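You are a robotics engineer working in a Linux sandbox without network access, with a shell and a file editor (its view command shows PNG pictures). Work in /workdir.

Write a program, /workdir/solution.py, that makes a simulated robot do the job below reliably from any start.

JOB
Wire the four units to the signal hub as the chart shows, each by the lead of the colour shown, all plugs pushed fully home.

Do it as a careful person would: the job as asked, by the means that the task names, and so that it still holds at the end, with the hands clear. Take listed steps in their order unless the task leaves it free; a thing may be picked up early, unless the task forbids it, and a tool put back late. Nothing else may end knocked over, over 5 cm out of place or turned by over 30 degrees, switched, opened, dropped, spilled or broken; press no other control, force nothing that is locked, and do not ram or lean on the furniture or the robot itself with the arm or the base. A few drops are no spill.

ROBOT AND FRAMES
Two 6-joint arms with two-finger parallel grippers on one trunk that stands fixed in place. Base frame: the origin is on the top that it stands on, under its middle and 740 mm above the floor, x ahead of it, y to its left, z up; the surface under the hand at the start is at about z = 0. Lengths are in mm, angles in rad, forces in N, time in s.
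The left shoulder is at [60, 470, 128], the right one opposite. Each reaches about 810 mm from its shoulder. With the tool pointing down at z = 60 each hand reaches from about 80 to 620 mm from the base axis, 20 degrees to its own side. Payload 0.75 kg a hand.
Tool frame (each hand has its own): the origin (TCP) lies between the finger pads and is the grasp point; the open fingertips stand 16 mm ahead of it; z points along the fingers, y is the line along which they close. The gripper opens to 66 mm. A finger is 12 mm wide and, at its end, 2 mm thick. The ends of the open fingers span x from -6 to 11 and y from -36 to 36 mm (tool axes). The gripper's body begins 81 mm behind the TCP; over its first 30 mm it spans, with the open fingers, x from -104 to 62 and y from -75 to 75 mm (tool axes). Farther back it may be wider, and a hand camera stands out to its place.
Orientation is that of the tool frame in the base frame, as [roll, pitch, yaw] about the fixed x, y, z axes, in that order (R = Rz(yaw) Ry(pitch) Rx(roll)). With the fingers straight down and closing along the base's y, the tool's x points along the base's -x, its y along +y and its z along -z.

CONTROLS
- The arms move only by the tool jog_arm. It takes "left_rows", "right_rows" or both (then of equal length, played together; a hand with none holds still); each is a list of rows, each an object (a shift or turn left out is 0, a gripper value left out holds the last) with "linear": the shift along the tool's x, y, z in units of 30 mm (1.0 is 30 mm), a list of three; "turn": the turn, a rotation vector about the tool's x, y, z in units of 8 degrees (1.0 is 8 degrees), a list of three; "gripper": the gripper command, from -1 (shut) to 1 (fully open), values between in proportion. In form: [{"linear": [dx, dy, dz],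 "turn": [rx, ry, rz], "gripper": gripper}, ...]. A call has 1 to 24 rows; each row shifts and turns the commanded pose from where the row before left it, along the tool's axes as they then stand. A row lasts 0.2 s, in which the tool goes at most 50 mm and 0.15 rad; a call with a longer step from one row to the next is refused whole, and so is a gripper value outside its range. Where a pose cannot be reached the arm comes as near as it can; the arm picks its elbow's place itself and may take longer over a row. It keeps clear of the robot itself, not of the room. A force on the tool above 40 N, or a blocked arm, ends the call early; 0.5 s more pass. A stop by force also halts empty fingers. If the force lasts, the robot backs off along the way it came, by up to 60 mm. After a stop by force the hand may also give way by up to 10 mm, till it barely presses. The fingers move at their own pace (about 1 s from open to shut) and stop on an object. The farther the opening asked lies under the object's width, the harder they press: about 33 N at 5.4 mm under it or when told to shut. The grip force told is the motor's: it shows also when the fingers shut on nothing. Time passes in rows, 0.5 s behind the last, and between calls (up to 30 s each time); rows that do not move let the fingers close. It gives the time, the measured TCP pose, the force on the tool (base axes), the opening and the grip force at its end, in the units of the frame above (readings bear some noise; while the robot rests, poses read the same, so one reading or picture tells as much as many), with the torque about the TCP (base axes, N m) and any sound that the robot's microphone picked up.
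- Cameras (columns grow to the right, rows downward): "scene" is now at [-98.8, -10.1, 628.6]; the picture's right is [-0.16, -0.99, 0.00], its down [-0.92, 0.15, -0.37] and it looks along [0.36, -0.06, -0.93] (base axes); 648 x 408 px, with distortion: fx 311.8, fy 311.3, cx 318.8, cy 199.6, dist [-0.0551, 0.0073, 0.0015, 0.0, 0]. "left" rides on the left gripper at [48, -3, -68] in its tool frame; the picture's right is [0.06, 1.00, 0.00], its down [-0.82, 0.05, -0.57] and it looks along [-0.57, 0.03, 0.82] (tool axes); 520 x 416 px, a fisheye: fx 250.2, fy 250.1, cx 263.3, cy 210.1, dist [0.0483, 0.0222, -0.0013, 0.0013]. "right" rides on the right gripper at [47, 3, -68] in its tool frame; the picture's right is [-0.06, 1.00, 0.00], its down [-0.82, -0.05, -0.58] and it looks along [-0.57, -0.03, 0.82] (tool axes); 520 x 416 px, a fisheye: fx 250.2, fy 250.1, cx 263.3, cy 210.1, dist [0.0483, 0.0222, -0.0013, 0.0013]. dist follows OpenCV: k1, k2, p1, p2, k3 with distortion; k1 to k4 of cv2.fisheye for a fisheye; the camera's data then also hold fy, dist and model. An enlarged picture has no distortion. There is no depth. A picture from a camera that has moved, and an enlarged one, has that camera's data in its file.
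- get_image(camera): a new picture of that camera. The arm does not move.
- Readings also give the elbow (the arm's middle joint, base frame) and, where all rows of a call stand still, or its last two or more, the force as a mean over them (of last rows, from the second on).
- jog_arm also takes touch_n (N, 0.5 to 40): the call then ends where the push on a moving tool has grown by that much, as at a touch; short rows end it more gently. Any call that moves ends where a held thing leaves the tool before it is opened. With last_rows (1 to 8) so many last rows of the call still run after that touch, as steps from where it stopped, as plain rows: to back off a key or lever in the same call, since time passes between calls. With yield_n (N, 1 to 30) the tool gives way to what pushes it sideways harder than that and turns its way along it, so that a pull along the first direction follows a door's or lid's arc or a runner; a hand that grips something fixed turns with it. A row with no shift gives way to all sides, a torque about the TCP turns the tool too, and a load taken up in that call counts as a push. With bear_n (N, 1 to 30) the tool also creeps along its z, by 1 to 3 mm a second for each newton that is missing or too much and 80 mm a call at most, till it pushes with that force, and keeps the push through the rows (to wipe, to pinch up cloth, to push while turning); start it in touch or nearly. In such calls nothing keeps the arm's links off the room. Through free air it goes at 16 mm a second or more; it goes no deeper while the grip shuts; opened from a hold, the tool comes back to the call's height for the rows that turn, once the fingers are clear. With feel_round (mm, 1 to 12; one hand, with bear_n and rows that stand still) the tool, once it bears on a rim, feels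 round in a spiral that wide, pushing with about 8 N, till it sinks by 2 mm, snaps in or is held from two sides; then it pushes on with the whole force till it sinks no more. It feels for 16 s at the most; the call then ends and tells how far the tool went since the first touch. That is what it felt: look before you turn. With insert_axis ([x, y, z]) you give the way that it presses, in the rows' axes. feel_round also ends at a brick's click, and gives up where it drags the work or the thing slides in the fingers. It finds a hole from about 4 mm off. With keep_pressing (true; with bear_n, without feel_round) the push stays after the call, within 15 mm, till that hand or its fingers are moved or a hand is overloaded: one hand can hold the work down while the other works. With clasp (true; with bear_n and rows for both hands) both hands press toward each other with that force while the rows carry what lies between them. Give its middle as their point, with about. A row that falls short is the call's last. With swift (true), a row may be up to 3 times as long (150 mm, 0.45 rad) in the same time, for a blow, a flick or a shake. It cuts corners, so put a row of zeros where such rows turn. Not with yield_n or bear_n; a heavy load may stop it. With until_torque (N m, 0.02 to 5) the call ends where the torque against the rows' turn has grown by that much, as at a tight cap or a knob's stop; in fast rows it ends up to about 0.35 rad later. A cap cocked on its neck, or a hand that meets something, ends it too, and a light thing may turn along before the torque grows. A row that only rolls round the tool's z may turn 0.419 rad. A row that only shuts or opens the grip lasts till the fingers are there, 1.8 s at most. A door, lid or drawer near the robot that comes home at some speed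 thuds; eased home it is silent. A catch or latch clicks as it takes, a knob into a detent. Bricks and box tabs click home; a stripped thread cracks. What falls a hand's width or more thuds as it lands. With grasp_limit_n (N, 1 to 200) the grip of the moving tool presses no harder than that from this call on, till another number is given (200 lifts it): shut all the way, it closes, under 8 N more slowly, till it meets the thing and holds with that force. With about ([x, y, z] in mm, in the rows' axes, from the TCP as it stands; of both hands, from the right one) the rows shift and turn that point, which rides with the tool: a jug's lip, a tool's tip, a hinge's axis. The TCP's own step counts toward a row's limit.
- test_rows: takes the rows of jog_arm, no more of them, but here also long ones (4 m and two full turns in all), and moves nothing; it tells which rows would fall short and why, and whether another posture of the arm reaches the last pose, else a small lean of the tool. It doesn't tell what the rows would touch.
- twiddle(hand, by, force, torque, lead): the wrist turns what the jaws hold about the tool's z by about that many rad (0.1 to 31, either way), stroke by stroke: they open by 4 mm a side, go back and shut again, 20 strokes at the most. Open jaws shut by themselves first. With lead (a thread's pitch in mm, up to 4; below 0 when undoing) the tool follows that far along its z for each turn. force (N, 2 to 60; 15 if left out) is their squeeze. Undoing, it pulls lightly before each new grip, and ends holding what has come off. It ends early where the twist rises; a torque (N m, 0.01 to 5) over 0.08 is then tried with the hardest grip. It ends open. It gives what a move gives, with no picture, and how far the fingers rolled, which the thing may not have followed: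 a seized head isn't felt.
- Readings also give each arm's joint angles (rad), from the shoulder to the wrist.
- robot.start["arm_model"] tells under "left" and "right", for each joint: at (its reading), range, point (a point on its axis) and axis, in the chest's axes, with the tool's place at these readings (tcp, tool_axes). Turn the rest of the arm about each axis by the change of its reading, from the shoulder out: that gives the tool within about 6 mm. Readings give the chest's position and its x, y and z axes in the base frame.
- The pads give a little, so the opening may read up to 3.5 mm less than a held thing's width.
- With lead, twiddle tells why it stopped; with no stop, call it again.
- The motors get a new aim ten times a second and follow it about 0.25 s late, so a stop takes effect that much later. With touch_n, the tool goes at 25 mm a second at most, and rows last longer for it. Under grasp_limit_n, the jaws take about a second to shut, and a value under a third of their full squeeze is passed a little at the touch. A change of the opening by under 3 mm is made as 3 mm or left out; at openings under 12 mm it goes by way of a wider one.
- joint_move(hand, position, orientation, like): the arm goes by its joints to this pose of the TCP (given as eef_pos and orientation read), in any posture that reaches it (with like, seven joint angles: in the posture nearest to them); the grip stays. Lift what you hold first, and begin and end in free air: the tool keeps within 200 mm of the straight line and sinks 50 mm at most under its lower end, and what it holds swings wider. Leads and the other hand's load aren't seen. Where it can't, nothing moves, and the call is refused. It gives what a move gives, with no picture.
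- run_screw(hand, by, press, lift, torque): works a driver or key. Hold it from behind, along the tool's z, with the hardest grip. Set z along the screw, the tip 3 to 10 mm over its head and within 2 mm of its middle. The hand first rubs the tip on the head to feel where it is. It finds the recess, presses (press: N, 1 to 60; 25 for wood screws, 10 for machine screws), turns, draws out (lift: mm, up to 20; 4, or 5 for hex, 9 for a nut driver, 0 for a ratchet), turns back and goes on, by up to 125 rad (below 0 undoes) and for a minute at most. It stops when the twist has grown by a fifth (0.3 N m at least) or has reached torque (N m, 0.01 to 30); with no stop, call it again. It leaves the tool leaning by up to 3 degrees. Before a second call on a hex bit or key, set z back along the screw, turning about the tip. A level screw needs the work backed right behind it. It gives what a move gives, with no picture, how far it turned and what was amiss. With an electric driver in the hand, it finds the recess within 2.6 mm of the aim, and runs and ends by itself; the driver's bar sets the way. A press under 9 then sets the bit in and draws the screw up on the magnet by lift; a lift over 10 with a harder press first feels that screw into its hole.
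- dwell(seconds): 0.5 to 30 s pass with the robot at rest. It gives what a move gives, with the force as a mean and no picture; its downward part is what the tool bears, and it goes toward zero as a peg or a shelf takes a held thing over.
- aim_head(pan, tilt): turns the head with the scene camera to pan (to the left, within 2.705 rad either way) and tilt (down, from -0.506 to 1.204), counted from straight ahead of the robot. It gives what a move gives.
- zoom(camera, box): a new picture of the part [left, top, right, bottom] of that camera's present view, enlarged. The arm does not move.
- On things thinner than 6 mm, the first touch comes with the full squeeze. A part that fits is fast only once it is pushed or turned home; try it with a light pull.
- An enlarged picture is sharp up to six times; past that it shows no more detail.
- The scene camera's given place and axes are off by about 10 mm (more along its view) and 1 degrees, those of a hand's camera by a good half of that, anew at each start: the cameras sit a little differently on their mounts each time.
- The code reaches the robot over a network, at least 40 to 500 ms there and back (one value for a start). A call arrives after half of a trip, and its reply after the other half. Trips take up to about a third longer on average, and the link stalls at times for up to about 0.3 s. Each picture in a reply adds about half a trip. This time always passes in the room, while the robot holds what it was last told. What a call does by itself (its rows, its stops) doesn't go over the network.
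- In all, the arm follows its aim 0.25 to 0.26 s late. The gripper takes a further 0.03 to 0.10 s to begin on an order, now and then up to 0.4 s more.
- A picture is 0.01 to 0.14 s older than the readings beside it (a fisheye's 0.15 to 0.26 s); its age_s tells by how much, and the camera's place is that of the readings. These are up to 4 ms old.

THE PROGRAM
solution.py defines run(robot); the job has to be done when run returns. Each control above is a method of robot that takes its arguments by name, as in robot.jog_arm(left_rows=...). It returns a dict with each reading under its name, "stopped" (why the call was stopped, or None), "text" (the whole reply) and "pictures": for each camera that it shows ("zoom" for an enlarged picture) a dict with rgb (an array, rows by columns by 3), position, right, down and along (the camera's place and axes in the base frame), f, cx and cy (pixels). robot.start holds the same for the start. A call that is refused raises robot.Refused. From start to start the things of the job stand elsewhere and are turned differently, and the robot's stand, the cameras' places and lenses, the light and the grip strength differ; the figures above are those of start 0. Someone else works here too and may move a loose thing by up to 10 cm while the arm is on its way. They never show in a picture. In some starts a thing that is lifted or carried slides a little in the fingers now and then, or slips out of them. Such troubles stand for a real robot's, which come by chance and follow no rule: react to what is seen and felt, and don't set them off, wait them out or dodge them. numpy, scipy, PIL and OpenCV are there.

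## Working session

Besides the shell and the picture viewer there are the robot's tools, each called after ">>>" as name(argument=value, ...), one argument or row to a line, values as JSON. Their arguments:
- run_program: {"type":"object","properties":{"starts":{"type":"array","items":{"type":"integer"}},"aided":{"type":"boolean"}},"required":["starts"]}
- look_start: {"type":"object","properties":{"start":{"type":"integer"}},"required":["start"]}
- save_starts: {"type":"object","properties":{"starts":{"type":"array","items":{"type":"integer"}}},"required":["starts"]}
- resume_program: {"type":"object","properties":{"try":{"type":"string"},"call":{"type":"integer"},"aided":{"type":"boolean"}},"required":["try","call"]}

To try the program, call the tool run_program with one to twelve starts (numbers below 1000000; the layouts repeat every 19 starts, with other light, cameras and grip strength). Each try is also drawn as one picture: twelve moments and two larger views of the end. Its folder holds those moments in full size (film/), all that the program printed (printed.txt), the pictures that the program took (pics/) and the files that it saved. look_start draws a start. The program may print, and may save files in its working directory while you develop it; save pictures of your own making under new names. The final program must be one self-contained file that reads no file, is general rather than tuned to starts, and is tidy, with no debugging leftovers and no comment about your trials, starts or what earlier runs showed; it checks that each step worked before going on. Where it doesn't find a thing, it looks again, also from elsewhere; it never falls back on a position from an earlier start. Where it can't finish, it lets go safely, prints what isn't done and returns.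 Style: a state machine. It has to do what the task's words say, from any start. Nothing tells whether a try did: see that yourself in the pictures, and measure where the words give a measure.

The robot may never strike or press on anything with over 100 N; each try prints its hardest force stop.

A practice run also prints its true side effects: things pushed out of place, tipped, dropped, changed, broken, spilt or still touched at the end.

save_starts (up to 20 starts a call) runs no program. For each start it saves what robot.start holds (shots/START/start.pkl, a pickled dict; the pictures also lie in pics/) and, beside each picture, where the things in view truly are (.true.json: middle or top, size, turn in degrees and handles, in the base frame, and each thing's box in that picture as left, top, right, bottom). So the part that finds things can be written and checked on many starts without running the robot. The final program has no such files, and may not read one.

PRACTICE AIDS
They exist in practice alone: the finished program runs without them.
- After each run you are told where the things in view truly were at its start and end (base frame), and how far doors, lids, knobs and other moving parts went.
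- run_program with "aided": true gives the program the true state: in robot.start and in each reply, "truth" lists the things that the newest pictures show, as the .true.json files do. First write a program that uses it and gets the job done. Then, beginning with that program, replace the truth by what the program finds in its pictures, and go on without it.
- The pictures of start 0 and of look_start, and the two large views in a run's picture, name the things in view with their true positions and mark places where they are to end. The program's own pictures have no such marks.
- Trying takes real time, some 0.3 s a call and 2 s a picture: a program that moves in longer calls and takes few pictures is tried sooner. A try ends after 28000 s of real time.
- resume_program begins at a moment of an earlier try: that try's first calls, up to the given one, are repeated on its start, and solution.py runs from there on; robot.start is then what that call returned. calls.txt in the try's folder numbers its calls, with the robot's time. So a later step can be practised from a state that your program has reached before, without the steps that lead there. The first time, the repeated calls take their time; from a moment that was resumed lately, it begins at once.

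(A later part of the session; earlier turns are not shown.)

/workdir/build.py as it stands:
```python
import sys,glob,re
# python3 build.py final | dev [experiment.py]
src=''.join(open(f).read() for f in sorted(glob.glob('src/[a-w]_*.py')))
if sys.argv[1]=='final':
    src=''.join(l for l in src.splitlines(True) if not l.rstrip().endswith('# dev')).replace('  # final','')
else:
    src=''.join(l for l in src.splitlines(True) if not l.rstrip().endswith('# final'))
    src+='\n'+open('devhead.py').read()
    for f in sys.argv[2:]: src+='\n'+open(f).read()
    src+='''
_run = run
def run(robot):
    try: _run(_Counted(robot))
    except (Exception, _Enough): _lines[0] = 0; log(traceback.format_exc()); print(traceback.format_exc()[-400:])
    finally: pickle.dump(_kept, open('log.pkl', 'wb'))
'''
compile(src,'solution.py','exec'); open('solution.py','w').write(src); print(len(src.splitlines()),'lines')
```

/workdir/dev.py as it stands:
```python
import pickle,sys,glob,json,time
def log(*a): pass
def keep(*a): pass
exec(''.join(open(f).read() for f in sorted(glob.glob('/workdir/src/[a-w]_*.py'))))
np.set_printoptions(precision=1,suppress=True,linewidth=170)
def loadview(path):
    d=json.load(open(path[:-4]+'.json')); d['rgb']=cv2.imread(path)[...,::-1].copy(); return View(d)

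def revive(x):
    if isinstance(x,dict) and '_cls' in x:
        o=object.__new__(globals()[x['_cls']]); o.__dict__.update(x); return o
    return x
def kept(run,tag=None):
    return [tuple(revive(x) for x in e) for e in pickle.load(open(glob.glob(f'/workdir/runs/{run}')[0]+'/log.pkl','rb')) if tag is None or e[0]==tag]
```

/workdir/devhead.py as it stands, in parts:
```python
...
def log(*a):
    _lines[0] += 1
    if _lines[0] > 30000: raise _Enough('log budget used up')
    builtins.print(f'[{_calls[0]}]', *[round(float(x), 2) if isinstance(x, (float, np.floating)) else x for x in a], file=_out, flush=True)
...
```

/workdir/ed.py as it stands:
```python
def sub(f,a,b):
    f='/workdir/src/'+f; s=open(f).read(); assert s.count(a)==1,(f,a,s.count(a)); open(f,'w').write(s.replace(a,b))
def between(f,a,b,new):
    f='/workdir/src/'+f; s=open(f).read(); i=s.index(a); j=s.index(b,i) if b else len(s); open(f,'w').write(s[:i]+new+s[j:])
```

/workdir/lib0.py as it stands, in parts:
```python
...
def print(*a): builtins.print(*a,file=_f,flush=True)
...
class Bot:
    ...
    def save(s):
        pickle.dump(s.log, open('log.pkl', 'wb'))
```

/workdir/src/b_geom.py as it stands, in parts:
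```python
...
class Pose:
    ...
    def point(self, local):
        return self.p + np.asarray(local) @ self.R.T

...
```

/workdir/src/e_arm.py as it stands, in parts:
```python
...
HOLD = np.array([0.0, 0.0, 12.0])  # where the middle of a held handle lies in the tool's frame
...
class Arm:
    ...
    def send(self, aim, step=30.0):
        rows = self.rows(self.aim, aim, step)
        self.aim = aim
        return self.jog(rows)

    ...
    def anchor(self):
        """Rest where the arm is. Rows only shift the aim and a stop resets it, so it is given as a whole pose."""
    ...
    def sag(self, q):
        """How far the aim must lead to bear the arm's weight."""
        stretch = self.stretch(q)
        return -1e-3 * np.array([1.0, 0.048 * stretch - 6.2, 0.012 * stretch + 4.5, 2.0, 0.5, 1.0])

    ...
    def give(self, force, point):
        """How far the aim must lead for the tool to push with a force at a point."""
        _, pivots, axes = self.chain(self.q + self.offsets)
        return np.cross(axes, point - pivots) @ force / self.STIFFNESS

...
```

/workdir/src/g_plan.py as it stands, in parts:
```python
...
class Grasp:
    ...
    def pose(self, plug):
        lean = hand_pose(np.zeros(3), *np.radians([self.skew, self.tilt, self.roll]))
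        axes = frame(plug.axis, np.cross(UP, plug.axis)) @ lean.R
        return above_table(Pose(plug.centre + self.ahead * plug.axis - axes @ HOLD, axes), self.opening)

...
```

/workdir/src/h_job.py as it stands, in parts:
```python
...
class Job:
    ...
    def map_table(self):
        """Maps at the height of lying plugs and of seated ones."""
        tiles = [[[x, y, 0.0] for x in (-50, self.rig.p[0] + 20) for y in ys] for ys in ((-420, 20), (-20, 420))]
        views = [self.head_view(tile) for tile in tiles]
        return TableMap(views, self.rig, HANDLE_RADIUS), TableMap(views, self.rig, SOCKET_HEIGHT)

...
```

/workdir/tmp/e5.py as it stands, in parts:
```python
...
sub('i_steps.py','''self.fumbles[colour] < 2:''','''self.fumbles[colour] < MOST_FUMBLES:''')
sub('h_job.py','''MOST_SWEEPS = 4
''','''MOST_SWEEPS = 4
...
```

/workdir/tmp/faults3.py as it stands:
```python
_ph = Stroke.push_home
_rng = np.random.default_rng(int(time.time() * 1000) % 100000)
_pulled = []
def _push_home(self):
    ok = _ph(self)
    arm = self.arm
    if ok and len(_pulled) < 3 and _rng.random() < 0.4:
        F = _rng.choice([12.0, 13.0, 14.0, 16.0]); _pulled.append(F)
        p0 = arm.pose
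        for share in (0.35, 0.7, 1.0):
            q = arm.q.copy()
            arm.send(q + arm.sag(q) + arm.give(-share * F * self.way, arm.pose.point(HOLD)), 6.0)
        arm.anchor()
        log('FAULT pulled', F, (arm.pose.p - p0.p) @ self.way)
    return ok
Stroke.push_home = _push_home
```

```bash
cd /workdir; python3 summ.py 056; awk -F'[][]' '$2>=734 && $2<=790' runs/056_start134/out.txt | grep -v "fit " | cut -c1-150
```

```text
start124 All plugs are home. 
    | Rblu>6 e0 snap 17 | Rblu>N | Lblu>0 e0 snap 14 | Lgre>N | Rgre>7 e1 snap 17 | Lgre>2 <<359:a cable rides on plug>> | Lgre>N(24,0,0,-55) | Lgre>2 e2 snap 17 | Lred>5 <<463:red plug does not show where i>> | Lred>5 e0 snap 14 | Rred>3(22,0,-30,0) <<551:held plug cannot be made out>> | Rred>3 <582:tug> <<583:right arm was held up on its w>> | Rred>N(24,8,0,-55) <<599:fingers are 0.0 mm apart and d>> | Rred>3(22,0,0,-7) e1 26 | PRESS 26 14 | Rred>3 e2 snap 17 | Lyel>4(12,0,0,0) e4 snap 14 | Lyel>1 e6 snap 20
start126 All plugs are home. 
    | Rblu>6(22,0,-15,0) e0 snap 14 | Rblu>N(12,-13,-15,5) | Lblu>0 e0 snap 14 | Lgre>N | Rgre>7 e2 snap 14 | Rgre>N(24,0,0,-55) | Rgre>2 e0 snap 17 | Lred>5 e0 snap 14 | Lred>N | Rred>3 e0 snap 17 | Ryel>N(22,0,0,-12) | Lyel>4 e0 snap 14 | Ryel>1(22,0,0,-7) <<667:a cable lies on plug>> | Lyel>N(24,0,0,-55) | Lyel>1 e0 snap 17 18 18
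start127 All plugs are home. 
    | Rblu>6 e0 snap 14 | Rblu>N | Lblu>0 e0 snap 14 | Lgre>N | Rgre>7 e1 snap 14 | Lgre>2(22,0,0,-12) e0 snap 17 | Lred>5 e0 snap 14 | Lred>N | Rred>3 e6 snap 23 | Lyel>4(12,-13,-30,5) <<572:fingers are 19.4 mm apart and >> | Ryel>N | Lyel>4 e0 snap 14 | Lyel>1(22,13,0,0) e1 snap 17 18 18 18
start129 All plugs are home. 
    | Rblu>6 e0 snap 14 | Rblu>N(22,-13,-15,0) | Lblu>0 e0 snap 14 | Lgre>N | Rgre>7 e0 snap 14 | Lgre>2 e2 snap 20 | Lred>5 e0 snap 14 | Lred>N | Rred>3(12,0,0,0) e0 snap 14 | Lyel>4(12,13,0,0) e6 snap 20 | Lyel>1 e1 snap 17 18 18
start130 All plugs are home. 
    | Rblu>6 e4 snap 14 | Rblu>N | Lblu>0 e0 snap 17 | Lgre>N(12,0,0,0) | Rgre>7 e6 snap 17 | Rgre>N(24,0,0,-55) <<346:right arm was held up on its w>> | Lyel>4(22,0,0,-7) e1 snap 17 | Rgre>N(24,0,0,-55) | Rgre>2 e2 snap 14 | Lyel>1(22,0,0,-12) e0 snap 17 | Lred>5 e0 snap 17 | Lred>N | Rred>3 e1 snap 17 18 18
start131 All plugs are home. 
    | Rblu>6 e0 snap 17 | Rblu>N(22,-13,-15,0) | Lblu>0 e0 snap 14 | Lgre>N | Rgre>7 e0 snap 14 | Rgre>2 e0 snap 17 | Ryel>N | Lyel>4 e0 snap 14 | Lyel>1(32,13,0,-12) e4 snap 20 | Lred>N(24,0,0,-55) | Lred>5 e0 snap 14 | Rred>3(32,13,0,0) <<673:plug lies badly in fingers>> <675:stopped in row 4 (right hand): the held thing left the tool; the> <<676:right arm was held up on its w>> | Rred>3 <<705:a cable rides on plug>> | Lred>N(24,0,0,-55) <728:tug> <<729:left arm was held up on its wa>> | Rred>3 <759:40N> <<760:right arm was held up on its w>> | Lred>N(24,0,0,-55) <<778:fingers are 0.0 mm apart and d>> | Rred>3(22,0,0,-7) e2 snap 20 18 18
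start132 All plugs are home. 
    | Rblu>6 e0 snap 14 | Rblu>N | Lblu>0 e0 snap 14 | Lgre>N | Rgre>7 e0 snap 14 | Rgre>2(22,0,-30,-12) <<352:fingers are 5.3 mm apart and d>> | Lgre>N(22,0,0,11) | Lgre>2 e0 snap 17 | Lyel>4(22,13,15,0) e2 snap 14 | Lyel>1(12,0,0,0) <<540:held plug cannot be made out>> | Lyel>1 e1 snap 17 | Lred>5 e0 snap 14 | Lred>N | Rred>3 e0 snap 17 18 18
start134 All plugs are home. 
    | Rblu>6 e0 snap 17 | Rblu>N(22,-13,-30,0) | Lblu>0 e4 snap 17 | Lgre>N | Rgre>7 e0 snap 17 | Lgre>N(24,0,0,-55) | Lgre>2 e0 snap 17 | Lred>5 e0 snap 14 | Lred>N | Rred>3 e0 snap 14 | Lyel>4(22,-13,-15,0) e0 snap 14 | Lyel>1 e1 snap 17 18 18 18 18
[734] GAPS [-0.43, 0.14, -0.39, 1.11, -0.28, -0.45, 2.33, -0.49]
[734] STATE tighten
[738] lying [392.9  40.5  33.1] 1.0 -0.39 moved [ 2.3 -0.2 -0.9]
[740] settle 2 [ 0.8  0.6 -1.4]
[744] settle 4 [-1.1 -0.7 -0.8]
[745] boot 6.1
[746] step 2.0 F5.0 30.8 [-0.3  0.1] [-11.1   7.1   3.9]
[747] step 2.0 F10.0 30.6 [-0.9  0.4] [-19.   11.6   2.9]
[748] step 2.0 F15.0 30.8 [-1.2  0.1] [-20.4   5.9   3.1]
[749] step 2.0 F18.0 30.9 [-1.1  0.1] [-23.1   4.8   1.8]
[750] step 2.0 F18.0 31.0 [-1.1  0.1] [-24.1   5.4   3.7]
[751] ANCHOR 9.8 [359.9  38.2  43.4] None
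[751] STATE withdraw
[756] STATE choose
[758] ROUND 14 home [0, 1, 2, 3, 4, 5, 6, 7] {0: 29.333333333333332, 1: 29.0, 2: 29.0, 3: 29.0, 4: 29.0, 5: 28.5, 6: 29.0, 7: 30.5}
[758] STATE inspect
[766] GAPS [-0.42, 0.14, -0.39, 1.07, -0.05, -0.42, 2.41, -0.46]
[766] STATE tighten
[770] lying [392.8  41.   32.8] 0.68 -0.02 moved [ 2.   0.3 -1.2]
[774] settle 4 [ 0.4 -2.2  3.4]
[779] settle 5 [-0.6 -1.8  0.4]
[780] boot 6.7
[781] step 2.0 F5.0 30.6 [-0.2  0.1] [-14.1  12.9   2. ]
[782] step 2.0 F10.0 31.2 [-0.1 -0. ] [-16.2   9.4  -0.1]
[783] step 2.0 F15.0 32.0 [-0.4  0.2] [-24.5  12.5   1.9]
[784] step 2.0 F18.0 32.0 [-0.6  0.1] [-29.4  15.2   0.9]
[785] step 2.0 F18.0 32.0 [-0.6  0.1] [-28.5  13.6   1.9]
[786] ANCHOR 2.22 [363.5  40.   44.6] None
[786] STATE withdraw
```

```bash
cd /workdir; cat tmp/sm.py; python3 -c "
from PIL import Image
i=Image.open('runs/056_start131/film.png'); print(i.size); i.thumbnail((1300,1100)); i.save('tmp/f.png')"
```

```text
exec(open('/workdir/dev.py').read())
ims=[]
for run,k in (('046_start77',0),('046_start77',3),('046_start81',0),('046_start81',3)):
    m=kept(run,'search')[k]; ims.append(np.ascontiguousarray(m[2][::-1,::-1][40:540,110:930]))
M=np.vstack([np.hstack(ims[:2]),np.hstack(ims[2:])]); cv2.imwrite('/workdir/tmp/m.png',cv2.resize(M,None,fx=.75,fy=.75,interpolation=cv2.INTER_AREA)[...,::-1])
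(1280, 1000)
```

View /workdir/tmp/f.png

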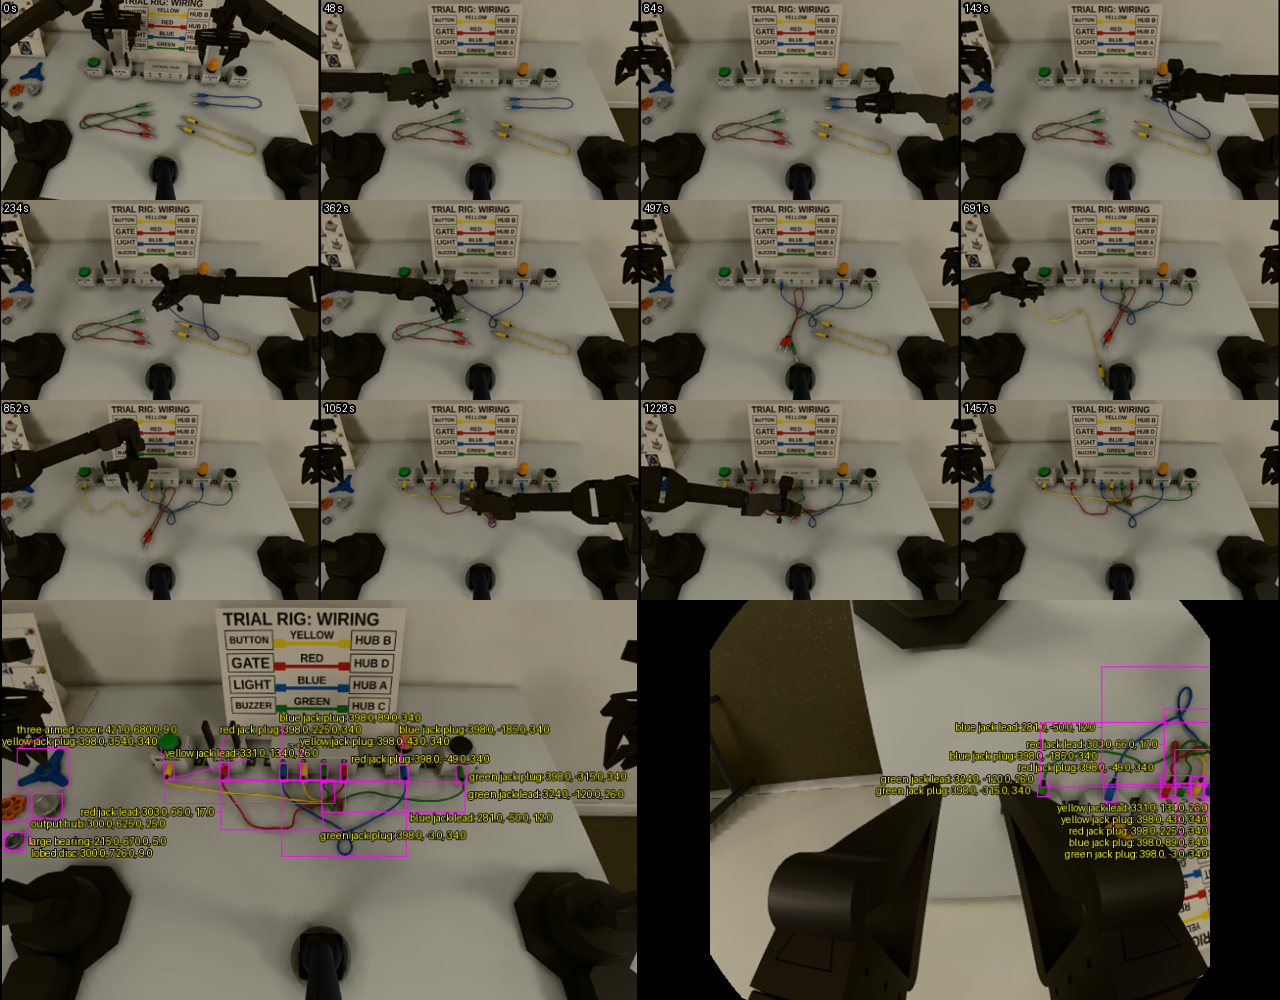

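```bash
cd /workdir; sed -i "s/(('046_start77',0),('046_start77',3),('046_start81',0),('046_start81',3))/(('047_start82',0),('047_start86',2),('047_start89',0),('047_start93',1))/" tmp/sm.py; python3 tmp/sm.py
```

```text
(no output)
```

View /workdir/tmp/m.png

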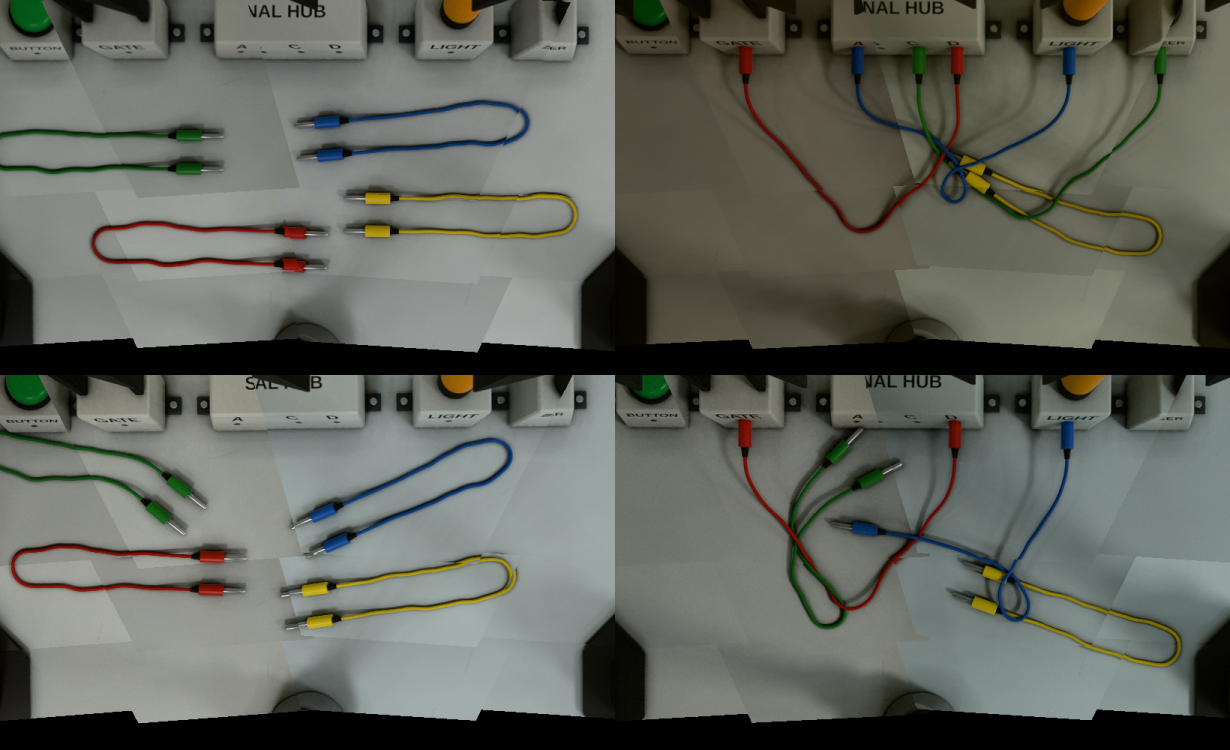

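```bash
cd /workdir; cat > tmp/faults4.py <<'E'
_seat = Job.seat
_rng = np.random.default_rng(int(time.time() * 1000) % 100000)
_pulled = []
def _seat2(self, stroke):
    nxt = _seat(self, stroke)
    arm = stroke.arm
    if arm.snapped and len(_pulled) < 2 and _rng.random() < 0.4:
        far = _rng.choice([5.0, 5.0, 10.0]); _pulled.append(far)
        p0 = arm.pose; F = 8.0
        while (p0.p - arm.pose.p) @ stroke.way < far and F < 26:
            q = arm.q.copy()
            arm.send(q + arm.sag(q) + arm.give(-F * stroke.way, arm.pose.point(HOLD)), 6.0); F += 1.5
        arm.anchor()
        self.home_depth[self.task.socket] = 29.5
        log('FAULT pulled', F, (arm.pose.p - p0.p) @ stroke.way)
    return nxt
Job.seat = _seat2
E
python3 build.py dev tmp/faults4.py
```

```text
1970 lines
```

>>> run_program(
  starts=[135,136,137,138,139,140],
)

```text
start 135: the program ran to its end; ended at 1303 s after 892 calls; force stops 0; side effects: none; picture: runs/057_start135/film.png
truly, at the start (base frame, mm): yellow jack lead middle [97.0, -169.0, 3.0]; yellow jack plug middle [144.0, -15.0, 8.0], turned -14.0 degrees; yellow jack plug middle [184.0, -34.0, 8.0], turned -19.0 degrees; red jack lead middle [242.0, 214.0, 5.0]; red jack plug middle [139.0, 96.0, 7.0], turned -28.0 degrees; red jack plug middle [172.0, 65.0, 7.0], turned -33.0 degrees; blue jack lead middle [361.0, -180.0, 3.0]; blue jack plug middle [283.0, -49.0, 8.0], turned -146.0 degrees; blue jack plug middle [318.0, -23.0, 8.0], turned 176.0 degrees; green jack lead middle [219.0, 211.0, 4.0]; green jack plug middle [280.0, 63.0, 7.0], turned 29.0 degrees; green jack plug middle [320.0, 85.0, 7.0], turned 31.0 degrees; wiring chart middle [600.0, -11.0, 133.0], turned -91.0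 degrees
truly, at the end (base frame, mm): yellow jack lead middle [282.0, 188.0, 13.0]; yellow jack plug middle [398.0, 43.0, 34.0], turned 89.0 degrees; yellow jack plug middle [398.0, 355.0, 34.0], turned -88.0 degrees; red jack lead middle [330.0, 48.0, 45.0]; red jack plug middle [398.0, 225.0, 34.0], turned -89.0 degrees; red jack plug middle [398.0, -49.0, 34.0], turned -90.0 degrees; blue jack lead middle [285.0, -55.0, 14.0]; blue jack plug middle [398.0, -185.0, 34.0], turned 88.0 degrees; blue jack plug middle [398.0, 89.0, 34.0], turned 89.0 degrees; green jack lead middle [311.0, -113.0, 31.0]; green jack plug middle [397.0, -315.0, 34.0], turned -93.0 degrees; green jack plug middle [398.0, -3.0, 34.0], turned -89.0 degrees; output hub middle [300.0, 625.0, 25.0], turned -90.0 degrees; large bearing middle [215.0, 670.0, 5.0], turned 180.0 degrees; lobed disc middle [300.0, 726.0, 9.0], turned -73.0 degrees; three-armed cover middle [421.0, 680.0, 9.0], turned -90.0 degrees
All plugs are home.

start 136: the program ran to its end; ended at 1076 s after 837 calls; force stops 0; side effects: none; picture: runs/057_start136/film.png
truly, at the start (base frame, mm): yellow jack lead middle [230.0, -168.0, 5.0]; yellow jack plug middle [156.0, -24.0, 7.0], turned -161.0 degrees; yellow jack plug middle [195.0, -13.0, 7.0], turned -164.0 degrees; red jack lead middle [150.0, 246.0, 3.0]; red jack plug middle [182.0, 89.0, 8.0], turned -164.0 degrees; red jack plug middle [224.0, 103.0, 8.0], turned 24.0 degrees; blue jack lead middle [227.0, -180.0, 4.0]; blue jack plug middle [287.0, -32.0, 8.0], turned 168.0 degrees; blue jack plug middle [323.0, -53.0, 8.0], turned -24.0 degrees; green jack lead middle [342.0, 234.0, 3.0]; green jack plug middle [287.0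, 86.0, 8.0], turned 157.0 degrees; green jack plug middle [329.0, 72.0, 8.0], turned -18.0 degrees; wiring chart middle [615.0, 51.0, 133.0], turned -90.0 degrees
truly, at the end (base frame, mm): yellow jack lead middle [298.0, 178.0, 20.0]; yellow jack plug middle [398.0, 43.0, 34.0], turned -90.0 degrees; yellow jack plug middle [398.0, 355.0, 34.0], turned 88.0 degrees; red jack lead middle [257.0, 89.0, 14.0]; red jack plug middle [398.0, -49.0, 34.0], turned -91.0 degrees; red jack plug middle [398.0, 225.0, 34.0], turned 92.0 degrees; blue jack lead middle [257.0, -46.0, 14.0]; blue jack plug middle [398.0, 89.0, 34.0], turned 90.0 degrees; blue jack plug middle [398.0, -185.0, 34.0], turned -83.0 degrees; green jack lead middle [263.0, -159.0, 13.0]; green jack plug middle [398.0, -315.0, 34.0], turned -95.0 degrees; green jack plug middle [398.0, -3.0, 34.0], turned 92.0 degrees; output hub middle [300.0, 625.0, 25.0], turned -90.0 degrees; large bearing middle [215.0, 670.0, 5.0], turned 180.0 degrees; three-armed cover middle [421.0, 680.0, 9.0], turned -90.0 degrees; lobed disc middle [300.0, 726.0, 9.0], turned -73.0 degrees
All plugs are home.

start 137: the program ran to its end; ended at 1102 s after 888 calls; force stops 2, the hardest at 40 N; side effects: none; picture: runs/057_start137/film.png
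truly, at the start (base frame, mm): yellow jack lead middle [217.0, -237.0, 3.0]; yellow jack plug middle [178.0, -81.0, 8.0], turned 17.0 degrees; yellow jack plug middle [221.0, -76.0, 8.0], turned 12.0 degrees; red jack lead middle [201.0, 268.0, 3.0]; red jack plug middle [145.0, 116.0, 8.0], turned 164.0 degrees; red jack plug middle [188.0, 107.0, 8.0], turned -8.0 degrees; blue jack lead middle [346.0, -210.0, 3.0]; blue jack plug middle [278.0, -68.0, 8.0], turned -158.0 degrees; blue jack plug middle [318.0, -50.0, 8.0], turned -166.0 degrees; green jack lead middle [311.0, 272.0, 3.0]; green jack plug middle [297.0, 112.0, 8.0], turned 171.0 degrees; green jack plug middle [342.0, 114.0, 8.0], turned 6.0 degrees; wiring chart middle [596.0, 15.0, 133.0], turned -89.0 degrees
truly, at the end (base frame, mm): yellow jack lead middle [265.0, 190.0, 15.0]; yellow jack plug middle [398.0, 355.0, 34.0], turned 90.0 degrees; yellow jack plug middle [398.0, 43.0, 34.0], turned 90.0 degrees; red jack lead middle [256.0, 88.0, 17.0]; red jack plug middle [398.0, -49.0, 34.0], turned -88.0 degrees; red jack plug middle [398.0, 225.0, 34.0], turned -92.0 degrees; blue jack lead middle [318.0, -20.0, 24.0]; blue jack plug middle [398.0, -185.0, 34.0], turned 70.0 degrees; blue jack plug middle [398.0, 89.0, 34.0], turned -88.0 degrees; green jack lead middle [264.0, -159.0, 13.0]; green jack plug middle [398.0, -315.0, 34.0], turned 91.0 degrees; green jack plug middle [398.0, -3.0, 34.0], turned 92.0 degrees; output hub middle [300.0, 625.0, 25.0], turned -90.0 degrees; large bearing middle [215.0, 670.0, 5.0], turned 180.0 degrees; lobed disc middle [300.0, 726.0, 9.0], turned -73.0 degrees; three-armed cover middle [421.0, 680.0, 9.0], turned -90.0 degrees
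All plugs are home.

start 138: the program ran to its end; ended at 1373 s after 820 calls; force stops 1, the hardest at 40 N; side effects: none; picture: runs/057_start138/film.png
truly, at the start (base frame, mm): yellow jack lead middle [66.0, -170.0, 3.0]; yellow jack plug middle [96.0, -12.0, 8.0], turned -8.0 degrees; yellow jack plug middle [138.0, -26.0, 8.0], turned -14.0 degrees; red jack lead middle [34.0, 245.0, 3.0]; red jack plug middle [91.0, 94.0, 8.0], turned -155.0 degrees; red jack plug middle [130.0, 115.0, 8.0], turned 33.0 degrees; blue jack lead middle [195.0, -185.0, 3.0]; blue jack plug middle [205.0, -25.0, 8.0], turned 163.0 degrees; blue jack plug middle [248.0, -34.0, 8.0], turned 146.0 degrees; green jack lead middle [309.0, 346.0, 3.0]; green jack plug middle [273.0, 192.0, 8.0], turned 164.0 degrees; green jack plug middle [317.0, 184.0, 8.0], turned -10.0 degrees; wiring chart middle [558.0, -85.0, 133.0], turned -93.0 degrees
truly, at the end (base frame, mm): yellow jack lead middle [214.0, 198.0, 16.0]; yellow jack plug middle [348.0, 355.0, 34.0], turned -89.0 degrees; yellow jack plug middle [348.0, 43.0, 34.0], turned 90.0 degrees; red jack lead middle [223.0, 101.0, 14.0]; red jack plug middle [348.0, -49.0, 34.0], turned -95.0 degrees; red jack plug middle [348.0, 225.0, 34.0], turned -99.0 degrees; blue jack lead middle [266.0, -23.0, 23.0]; blue jack plug middle [348.0, -185.0, 34.0], turned -89.0 degrees; blue jack plug middle [348.0, 89.0, 34.0], turned 89.0 degrees; green jack lead middle [294.0, -95.0, 34.0]; green jack plug middle [348.0, -315.0, 34.0], turned -91.0 degrees; green jack plug middle [348.0, -3.0, 34.0], turned -99.0 degrees; output hub middle [250.0, 625.0, 25.0], turned -90.0 degrees; large bearing middle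 [165.0, 670.0, 5.0], turned 180.0 degrees; three-armed cover middle [371.0, 680.0, 9.0], turned -90.0 degrees; lobed disc middle [250.0, 726.0, 9.0], turned -73.0 degrees
All plugs are home.

start 139: the program ran to its end; ended at 1013 s after 782 calls; force stops 1, the hardest at 40 N; side effects: none; picture: runs/057_start139/film.png
truly, at the start (base frame, mm): yellow jack lead middle [195.0, -246.0, 3.0]; yellow jack plug middle [174.0, -87.0, 8.0], turned 10.0 degrees; yellow jack plug middle [218.0, -87.0, 8.0], turned 5.0 degrees; red jack lead middle [154.0, 167.0, 3.0]; red jack plug middle [127.0, 8.0, 8.0], turned 175.0 degrees; red jack plug middle [171.0, 7.0, 8.0], turned 3.0 degrees; blue jack lead middle [312.0, -181.0, 3.0]; blue jack plug middle [275.0, -24.0, 8.0], turned 180.0 degrees; blue jack plug middle [318.0, -20.0, 8.0], turned 163.0 degrees; green jack lead middle [280.0, 307.0, 3.0]; green jack plug middle [256.0, 148.0, 8.0], turned 168.0 degrees; green jack plug middle [300.0, 148.0, 8.0], turned 2.0 degrees; wiring chart middle [613.0, 20.0, 133.0], turned -91.0 degrees
truly, at the end (base frame, mm): yellow jack lead middle [266.0, 203.0, 14.0]; yellow jack plug middle [398.0, 355.0, 34.0], turned 88.0 degrees; yellow jack plug middle [398.0, 43.0, 34.0], turned 90.0 degrees; red jack lead middle [256.0, 88.0, 15.0]; red jack plug middle [398.0, -49.0, 34.0], turned 88.0 degrees; red jack plug middle [398.0, 225.0, 34.0], turned 91.0 degrees; blue jack lead middle [329.0, -14.0, 27.0]; blue jack plug middle [398.0, 89.0, 34.0], turned 88.0 degrees; blue jack plug middle [398.0, -185.0, 34.0], turned -60.0 degrees; green jack lead middle [363.0, -132.0, 23.0]; green jack plug middle [398.0, -3.0, 34.0], turned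 -91.0 degrees; green jack plug middle [398.0, -315.0, 34.0], turned 90.0 degrees; output hub middle [300.0, 625.0, 25.0], turned -90.0 degrees; large bearing middle [215.0, 670.0, 5.0], turned 180.0 degrees; three-armed cover middle [421.0, 680.0, 9.0], turned -90.0 degrees; lobed disc middle [300.0, 726.0, 9.0], turned -73.0 degrees
All plugs are home.

start 140: the program ran to its end; ended at 1668 s after 994 calls; force stops 0; side effects: none; picture: runs/057_start140/film.png
truly, at the start (base frame, mm): yellow jack lead middle [155.0, -175.0, 3.0]; yellow jack plug middle [103.0, -23.0, 8.0], turned 21.0 degrees; yellow jack plug middle [146.0, -14.0, 8.0], turned 16.0 degrees; red jack lead middle [188.0, 242.0, 5.0]; red jack plug middle [108.0, 101.0, 7.0], turned 157.0 degrees; red jack plug middle [146.0, 88.0, 7.0], turned 157.0 degrees; blue jack lead middle [308.0, -225.0, 3.0]; blue jack plug middle [236.0, -87.0, 8.0], turned -153.0 degrees; blue jack plug middle [274.0, -66.0, 8.0], turned -166.0 degrees; green jack lead middle [228.0, 241.0, 5.0]; green jack plug middle [248.0, 79.0, 7.0], turned 7.0 degrees; green jack plug middle [287.0, 94.0, 7.0], turned 13.0 degrees; wiring chart middle [552.0, 47.0, 133.0], turned -89.0 degrees
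truly, at the end (base frame, mm): yellow jack lead middle [269.0, 148.0, 29.0]; yellow jack plug middle [348.0, 43.0, 34.0], turned -90.0 degrees; yellow jack plug middle [348.0, 355.0, 34.0], turned -90.0 degrees; red jack lead middle [218.0, 102.0, 14.0]; red jack plug middle [348.0, -49.0, 34.0], turned -92.0 degrees; red jack plug middle [348.0, 225.0, 34.0], turned 114.0 degrees; blue jack lead middle [219.0, -41.0, 13.0]; blue jack plug middle [348.0, -185.0, 34.0], turned 88.0 degrees; blue jack plug middle [348.0, 89.0, 34.0], turned -88.0 degrees; green jack lead middle [257.0, -107.0, 28.0]; green jack plug middle [348.0, -315.0, 34.0], turned -92.0 degrees; green jack plug middle [348.0, -3.0, 34.0], turned -91.0 degrees; output hub middle [250.0, 625.0, 25.0], turned -90.0 degrees; large bearing middle [165.0, 670.0, 5.0], turned 180.0 degrees; three-armed cover middle [371.0, 680.0, 9.0], turned -90.0 degrees; lobed disc middle [250.0, 726.0, 9.0], turned -73.0 degrees
All plugs are home.
```

```bash
cd /workdir; for d in runs/057_*; do echo $d; grep -E "FAULT|GAPS|STATE (tighten|press|unplug)|SETBACK|boot" $d/out.txt | cut -c1-110 | tr '\n' ';'; echo; done; python3 summ.py 057
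```

```text
runs/057_start135
[154] FAULT pulled 20.0 -5.51;[186] STATE press;[196] boot 6.9;[280] FAULT pulled 17.0 -6.28;[287] STATE press;[296] boot 6.4;[421] SETBACK the fingers are 0.0 mm apart and do not hold what they should;[435] SETBACK the right arm was held up on its way;[551] SETBACK a cable rides on the plug;[727] SETBACK a cable rides on the plug;[886] GAPS [-0.35, -0.4, -0.26, -0.37, -0.49, -0.61, -0.31, 0.04];
runs/057_start136
[213] FAULT pulled 15.5 -5.51;[220] STATE press;[230] boot 6.7;[361] FAULT pulled 21.5 -5.34;[803] GAPS [-0.38, -0.45, -0.31, -0.63, -0.38, -0.53, -0.38, 4.77];[803] STATE tighten;[810] boot 6.9;[831] GAPS [-0.38, -0.45, -0.31, -0.63, -0.38, -0.53, -0.38, -0.15];
runs/057_start137
[149] FAULT pulled 18.5 -6.41;[156] STATE press;[163] boot 6.4;[518] FAULT pulled 23.0 -15.31;[525] STATE press;[532] boot 6.7;[553] STATE unplug;[560] boot 13.4;[592] SETBACK the fingers are 0.0 mm apart and do not hold what they should;[882] GAPS [-0.59, -0.55, -0.6, -0.54, -0.62, -0.8, -0.51, -0.47];
runs/057_start138
[191] FAULT pulled 24.5 -14.83;[198] STATE press;[207] boot 6.6;[292] FAULT pulled 17.0 -33.96;[814] GAPS [-0.66, -0.63, -0.57, -0.61, -0.32, -0.6, -0.51, -0.49];
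runs/057_start139
[153] FAULT pulled 18.5 -6.56;[160] STATE press;[170] boot 7.0;[280] FAULT pulled 15.5 -5.98;[748] GAPS [-0.6, -0.67, 5.62, -0.8, -0.7, -0.87, -0.48, -0.75];[748] STATE tighten;[755] boot 6.8;[776] GAPS [-0.6, -0.67, -0.66, -0.79, -0.71, -0.87, -0.48, -0.74];
runs/057_start140
[240] FAULT pulled 18.5 -6.74;[247] STATE press;[259] boot 6.7;[453] FAULT pulled 18.5 -15.04;[460] STATE press;[471] boot 6.7;[497] STATE unplug;[508] boot 13.3;[779] SETBACK a cable rides on the plug;[898] SETBACK the held plug cannot be made out;[988] GAPS [-0.64, -0.51, -0.39, -0.66, -0.62, -0.68, -0.58, -0.57];
start135 All plugs are home. 
    | Rblu>6 e1 snap 23 | Rblu>N | PRESS 26 | Lblu>0(22,-13,-15,0) e0 snap 17 | PRESS 26 | Lgre>N | Rgre>7 e0 snap 14 | Rgre>N(24,0,0,-55) <<421:fingers are 0.0 mm apart and d>> | Rgre>N(24,0,0,-55) <<435:right arm was held up on its w>> | Rgre>N(12,13,-15,11) | Rgre>2(22,-13,0,0) e0 snap 17 | Lyel>4(22,-13,0,0) <<551:a cable rides on plug>> | Ryel>N(24,0,0,-55) | Lyel>4 e0 snap 17 | Lyel>1 e0 snap 17 | Lred>5(12,0,0,0) <<727:a cable rides on plug>> | Rred>N(24,0,0,-55) | Lred>5 e0 snap 14 | Rred>3 e0 snap 17
start136 All plugs are home. 
    | Rblu>6 e0 snap 14 | Lblu>0(22,-13,-15,0) e0 snap 14 | PRESS 26 | Lgre>N | Rgre>7 e2 snap 17 | Lgre>2 e2 snap 20 | Lred>5 e1 snap 14 | Lred>N | Rred>3 e0 snap 14 | Ryel>N(22,0,0,-7) | Lyel>4 e2 snap 14 | Lyel>N(24,0,0,-55) | Lyel>1 e0 snap 14 18
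start137 All plugs are home. 
    | Rblu>6 e0 snap 14 | PRESS <173:40N> 23 | Rblu>N | Lblu>0 e1 snap 14 | Lgre>N | Rgre>7 e0 snap 14 | Lgre>2 e1 snap 17 | Lred>5 e0 snap 17 | PRESS <545:40N> 26 <564:None ['heard: pop']> 8 | Ryel>N <<592:fingers are 0.0 mm apart and d>> | Ryel>N(22,0,0,-7) | Lyel>4 e0 snap 14 | Lyel>1(22,0,-15,0) e0 snap 17 | Lred>5 e1 snap 14 | Rred>3(22,-13,0,0) e1 snap 17
start138 All plugs are home. 
    | Lgre>N(22,0,15,0) | Rgre>7 e0 snap 20 | PRESS <218:40N> 20 | Lgre>2 e0 snap <291:None ['heard: pop']> 17 | Lgre>2 e0 snap 14 | Rblu>6 e0 snap 14 | Lblu>0(22,-13,-30,0) e0 snap 14 | Lred>5 e0 snap 14 | Lred>N | Rred>3(22,0,15,0) e1 snap 14 | Lyel>4(12,-13,0,0) e0 snap 17 | Lyel>1 e1 snap 20
start139 All plugs are home. 
    | Rblu>6 e0 snap 14 | PRESS <180:40N> 19 | Rblu>N | Lblu>0 e2 snap 17 | Lgre>N | Rgre>7 e0 snap 14 | Lgre>2 e1 snap 17 | Ryel>N(22,0,0,-12) | Lyel>4 e1 snap 14 | Lyel>1 e2 snap 17 | Lred>5 e0 snap 17 | Rred>3(22,0,30,0) e0 snap 17 18
start140 All plugs are home. 
    | Rblu>6 e4 snap 14 | Rblu>N | Lblu>0 e0 snap 14 | PRESS 26 | Lgre>N | Rgre>7 e0 snap 14 | Lgre>2 e2 snap 17 | PRESS 26 <513:None ['heard: pop']> 11 | Rgre>N(24,0,0,-55) | Rgre>2 e0 snap 23 | Lred>5 e0 snap 17 | Lred>N | Rred>3 e8 snap 17 | Lyel>4(22,-13,-30,0) <<779:a cable rides on plug>> | Ryel>N(24,0,0,-55) | Lyel>4 e4 snap 14 | Lyel>1(22,0,15,0) <<898:held plug cannot be made out>> | Lyel>1 e1 snap 14
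```

```bash
cd /workdir; grep ROUND runs/057_start136/out.txt | sed -n '4,7p;12,15p' | cut -c1-150; grep ROUND runs/057_start139/out.txt | sed -n '4,7p;12,15p' | cut -c1-150; cat runs/056_*/out.txt runs/057_*/out.txt | grep GAPS | grep -c nan
```

```text
[257] ROUND 4 home [0, 6] {0: 29.0, 6: 29.5}
[287] ROUND 5 home [0, 6] {0: 29.0, 6: 29.5}
[368] ROUND 6 home [0, 6, 7] {0: 29.0, 6: 29.5, 7: 28.0}
[430] ROUND 7 home [0, 2, 6, 7] {0: 29.0, 2: 29.5, 6: 29.5, 7: 28.0}
[677] ROUND 12 home [0, 2, 3, 4, 5, 6, 7] {0: 29.0, 2: 29.5, 3: 29.0, 4: 29.0, 5: 28.0, 6: 29.5, 7: 28.0}
[736] ROUND 13 home [0, 2, 3, 4, 5, 6, 7] {0: 29.0, 2: 29.5, 3: 29.0, 4: 29.0, 5: 28.25, 6: 29.5, 7: 28.0}
[795] ROUND 14 home [0, 1, 2, 3, 4, 5, 6, 7] {0: 29.0, 1: 29.0, 2: 29.5, 3: 29.0, 4: 29.0, 5: 28.0, 6: 29.5, 7: 28.0}
[823] ROUND 15 home [0, 1, 2, 3, 4, 5, 6, 7] {0: 29.0, 1: 29.0, 2: 29.5, 3: 29.0, 4: 29.0, 5: 28.0, 6: 29.5, 7: 31.5}
[214] ROUND 4 home [6] {6: 30.5}
[287] ROUND 5 home [0, 6] {0: 27.5, 6: 30.5}
[314] ROUND 6 home [0, 6] {0: 27.5, 6: 30.5}
[376] ROUND 7 home [0, 6, 7] {0: 27.5, 6: 30.5, 7: 32.0}
[676] ROUND 12 home [0, 1, 2, 4, 5, 6, 7] {0: 27.0, 1: 32.5, 2: 32.5, 4: 29.5, 5: 30.0, 6: 30.5, 7: 32.0}
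[740] ROUND 13 home [0, 1, 2, 3, 4, 5, 6, 7] {0: 27.0, 1: 32.5, 2: 33.0, 3: 33.0, 4: 29.5, 5: 30.0, 6: 31.0, 7: 32.0}
[768] ROUND 14 home [0, 1, 2, 3, 4, 5, 6, 7] {0: 32.0, 1: 32.5, 2: 33.0, 3: 33.0, 4: 29.5, 5: 30.0, 6: 30.5, 7: 32.0}
0
```

```bash
cd /workdir; python3 - <<'E'
from PIL import Image
import glob,os
fs=sorted(glob.glob('runs/057_start139/pics/*zoom.png'),key=lambda f:int(os.path.basename(f).split('_')[0]))
fs2=sorted(glob.glob('runs/057_start138/pics/*zoom.png'),key=lambda f:int(os.path.basename(f).split('_')[0]))
ims=[Image.open(f) for f in [fs[-9],fs[-10],fs2[-9],fs2[-10]]]; print([i.size for i in ims])
W=Image.new('RGB',(1300,900))
for k,i in enumerate(ims):
    i=i.copy(); i.thumbnail((650,450)); W.paste(i,((k%2)*650,(k//2)*450))
W.save('tmp/m.png')
E
```

```text
[(648, 411), (648, 411), (648, 411), (648, 411)]
```

View /workdir/tmp/m.png

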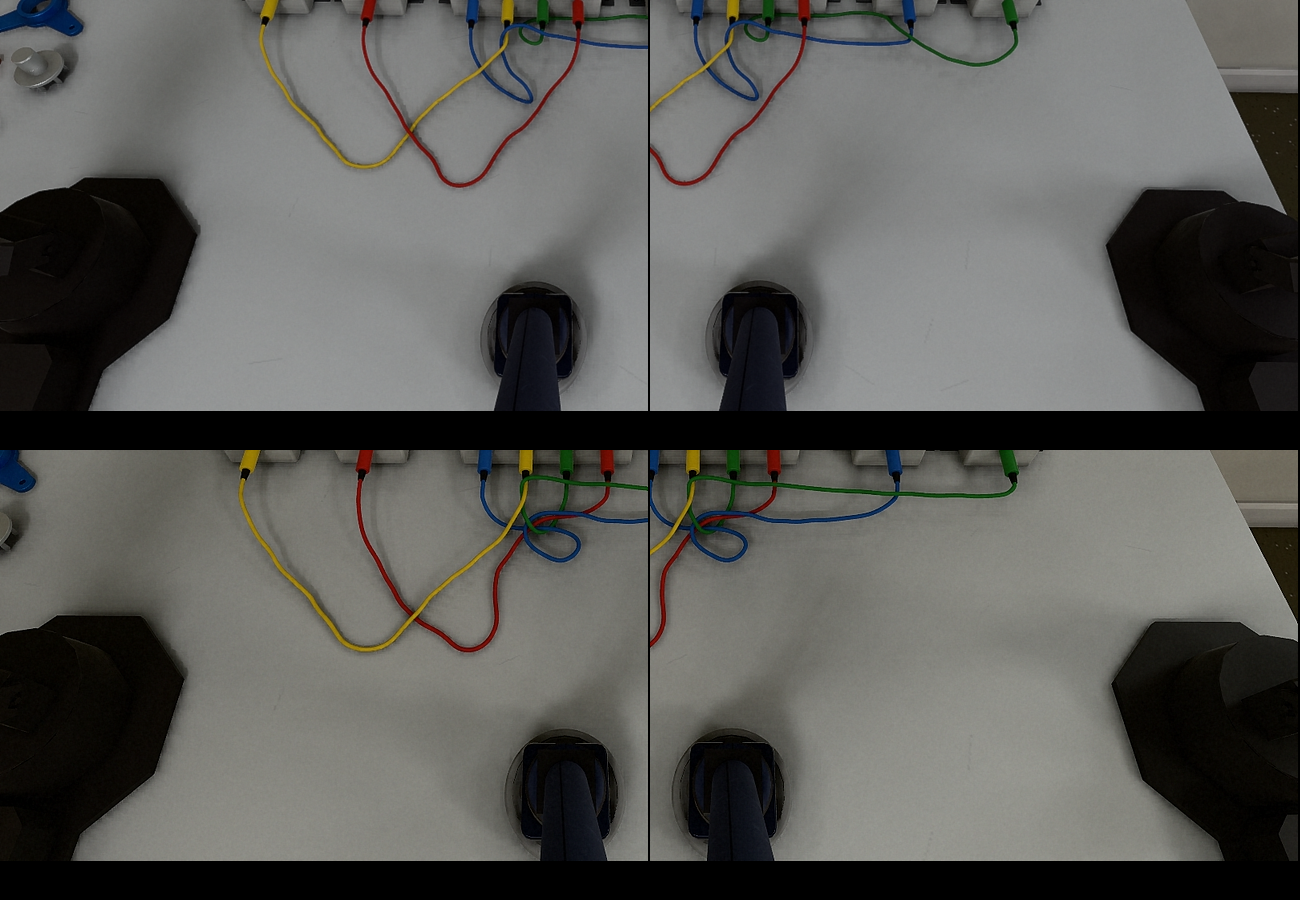

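```bash
cd /workdir; cp -r src src_bak11; python3 - <<'E'
from ed import *
sub('h_job.py',"(-50, self.rig.p[0] + 20)","(-50, self.rig.p[0] + 50)")
E
python3 build.py dev tmp/faults3.py; cat runs/05[67]_*/out.txt runs/047_*/out.txt | grep -c "SWEEP . True"; cat runs/05[67]_*/out.txt runs/047_*/out.txt | grep -c "SWEEP"
```

```text
1969 lines
0
308
```

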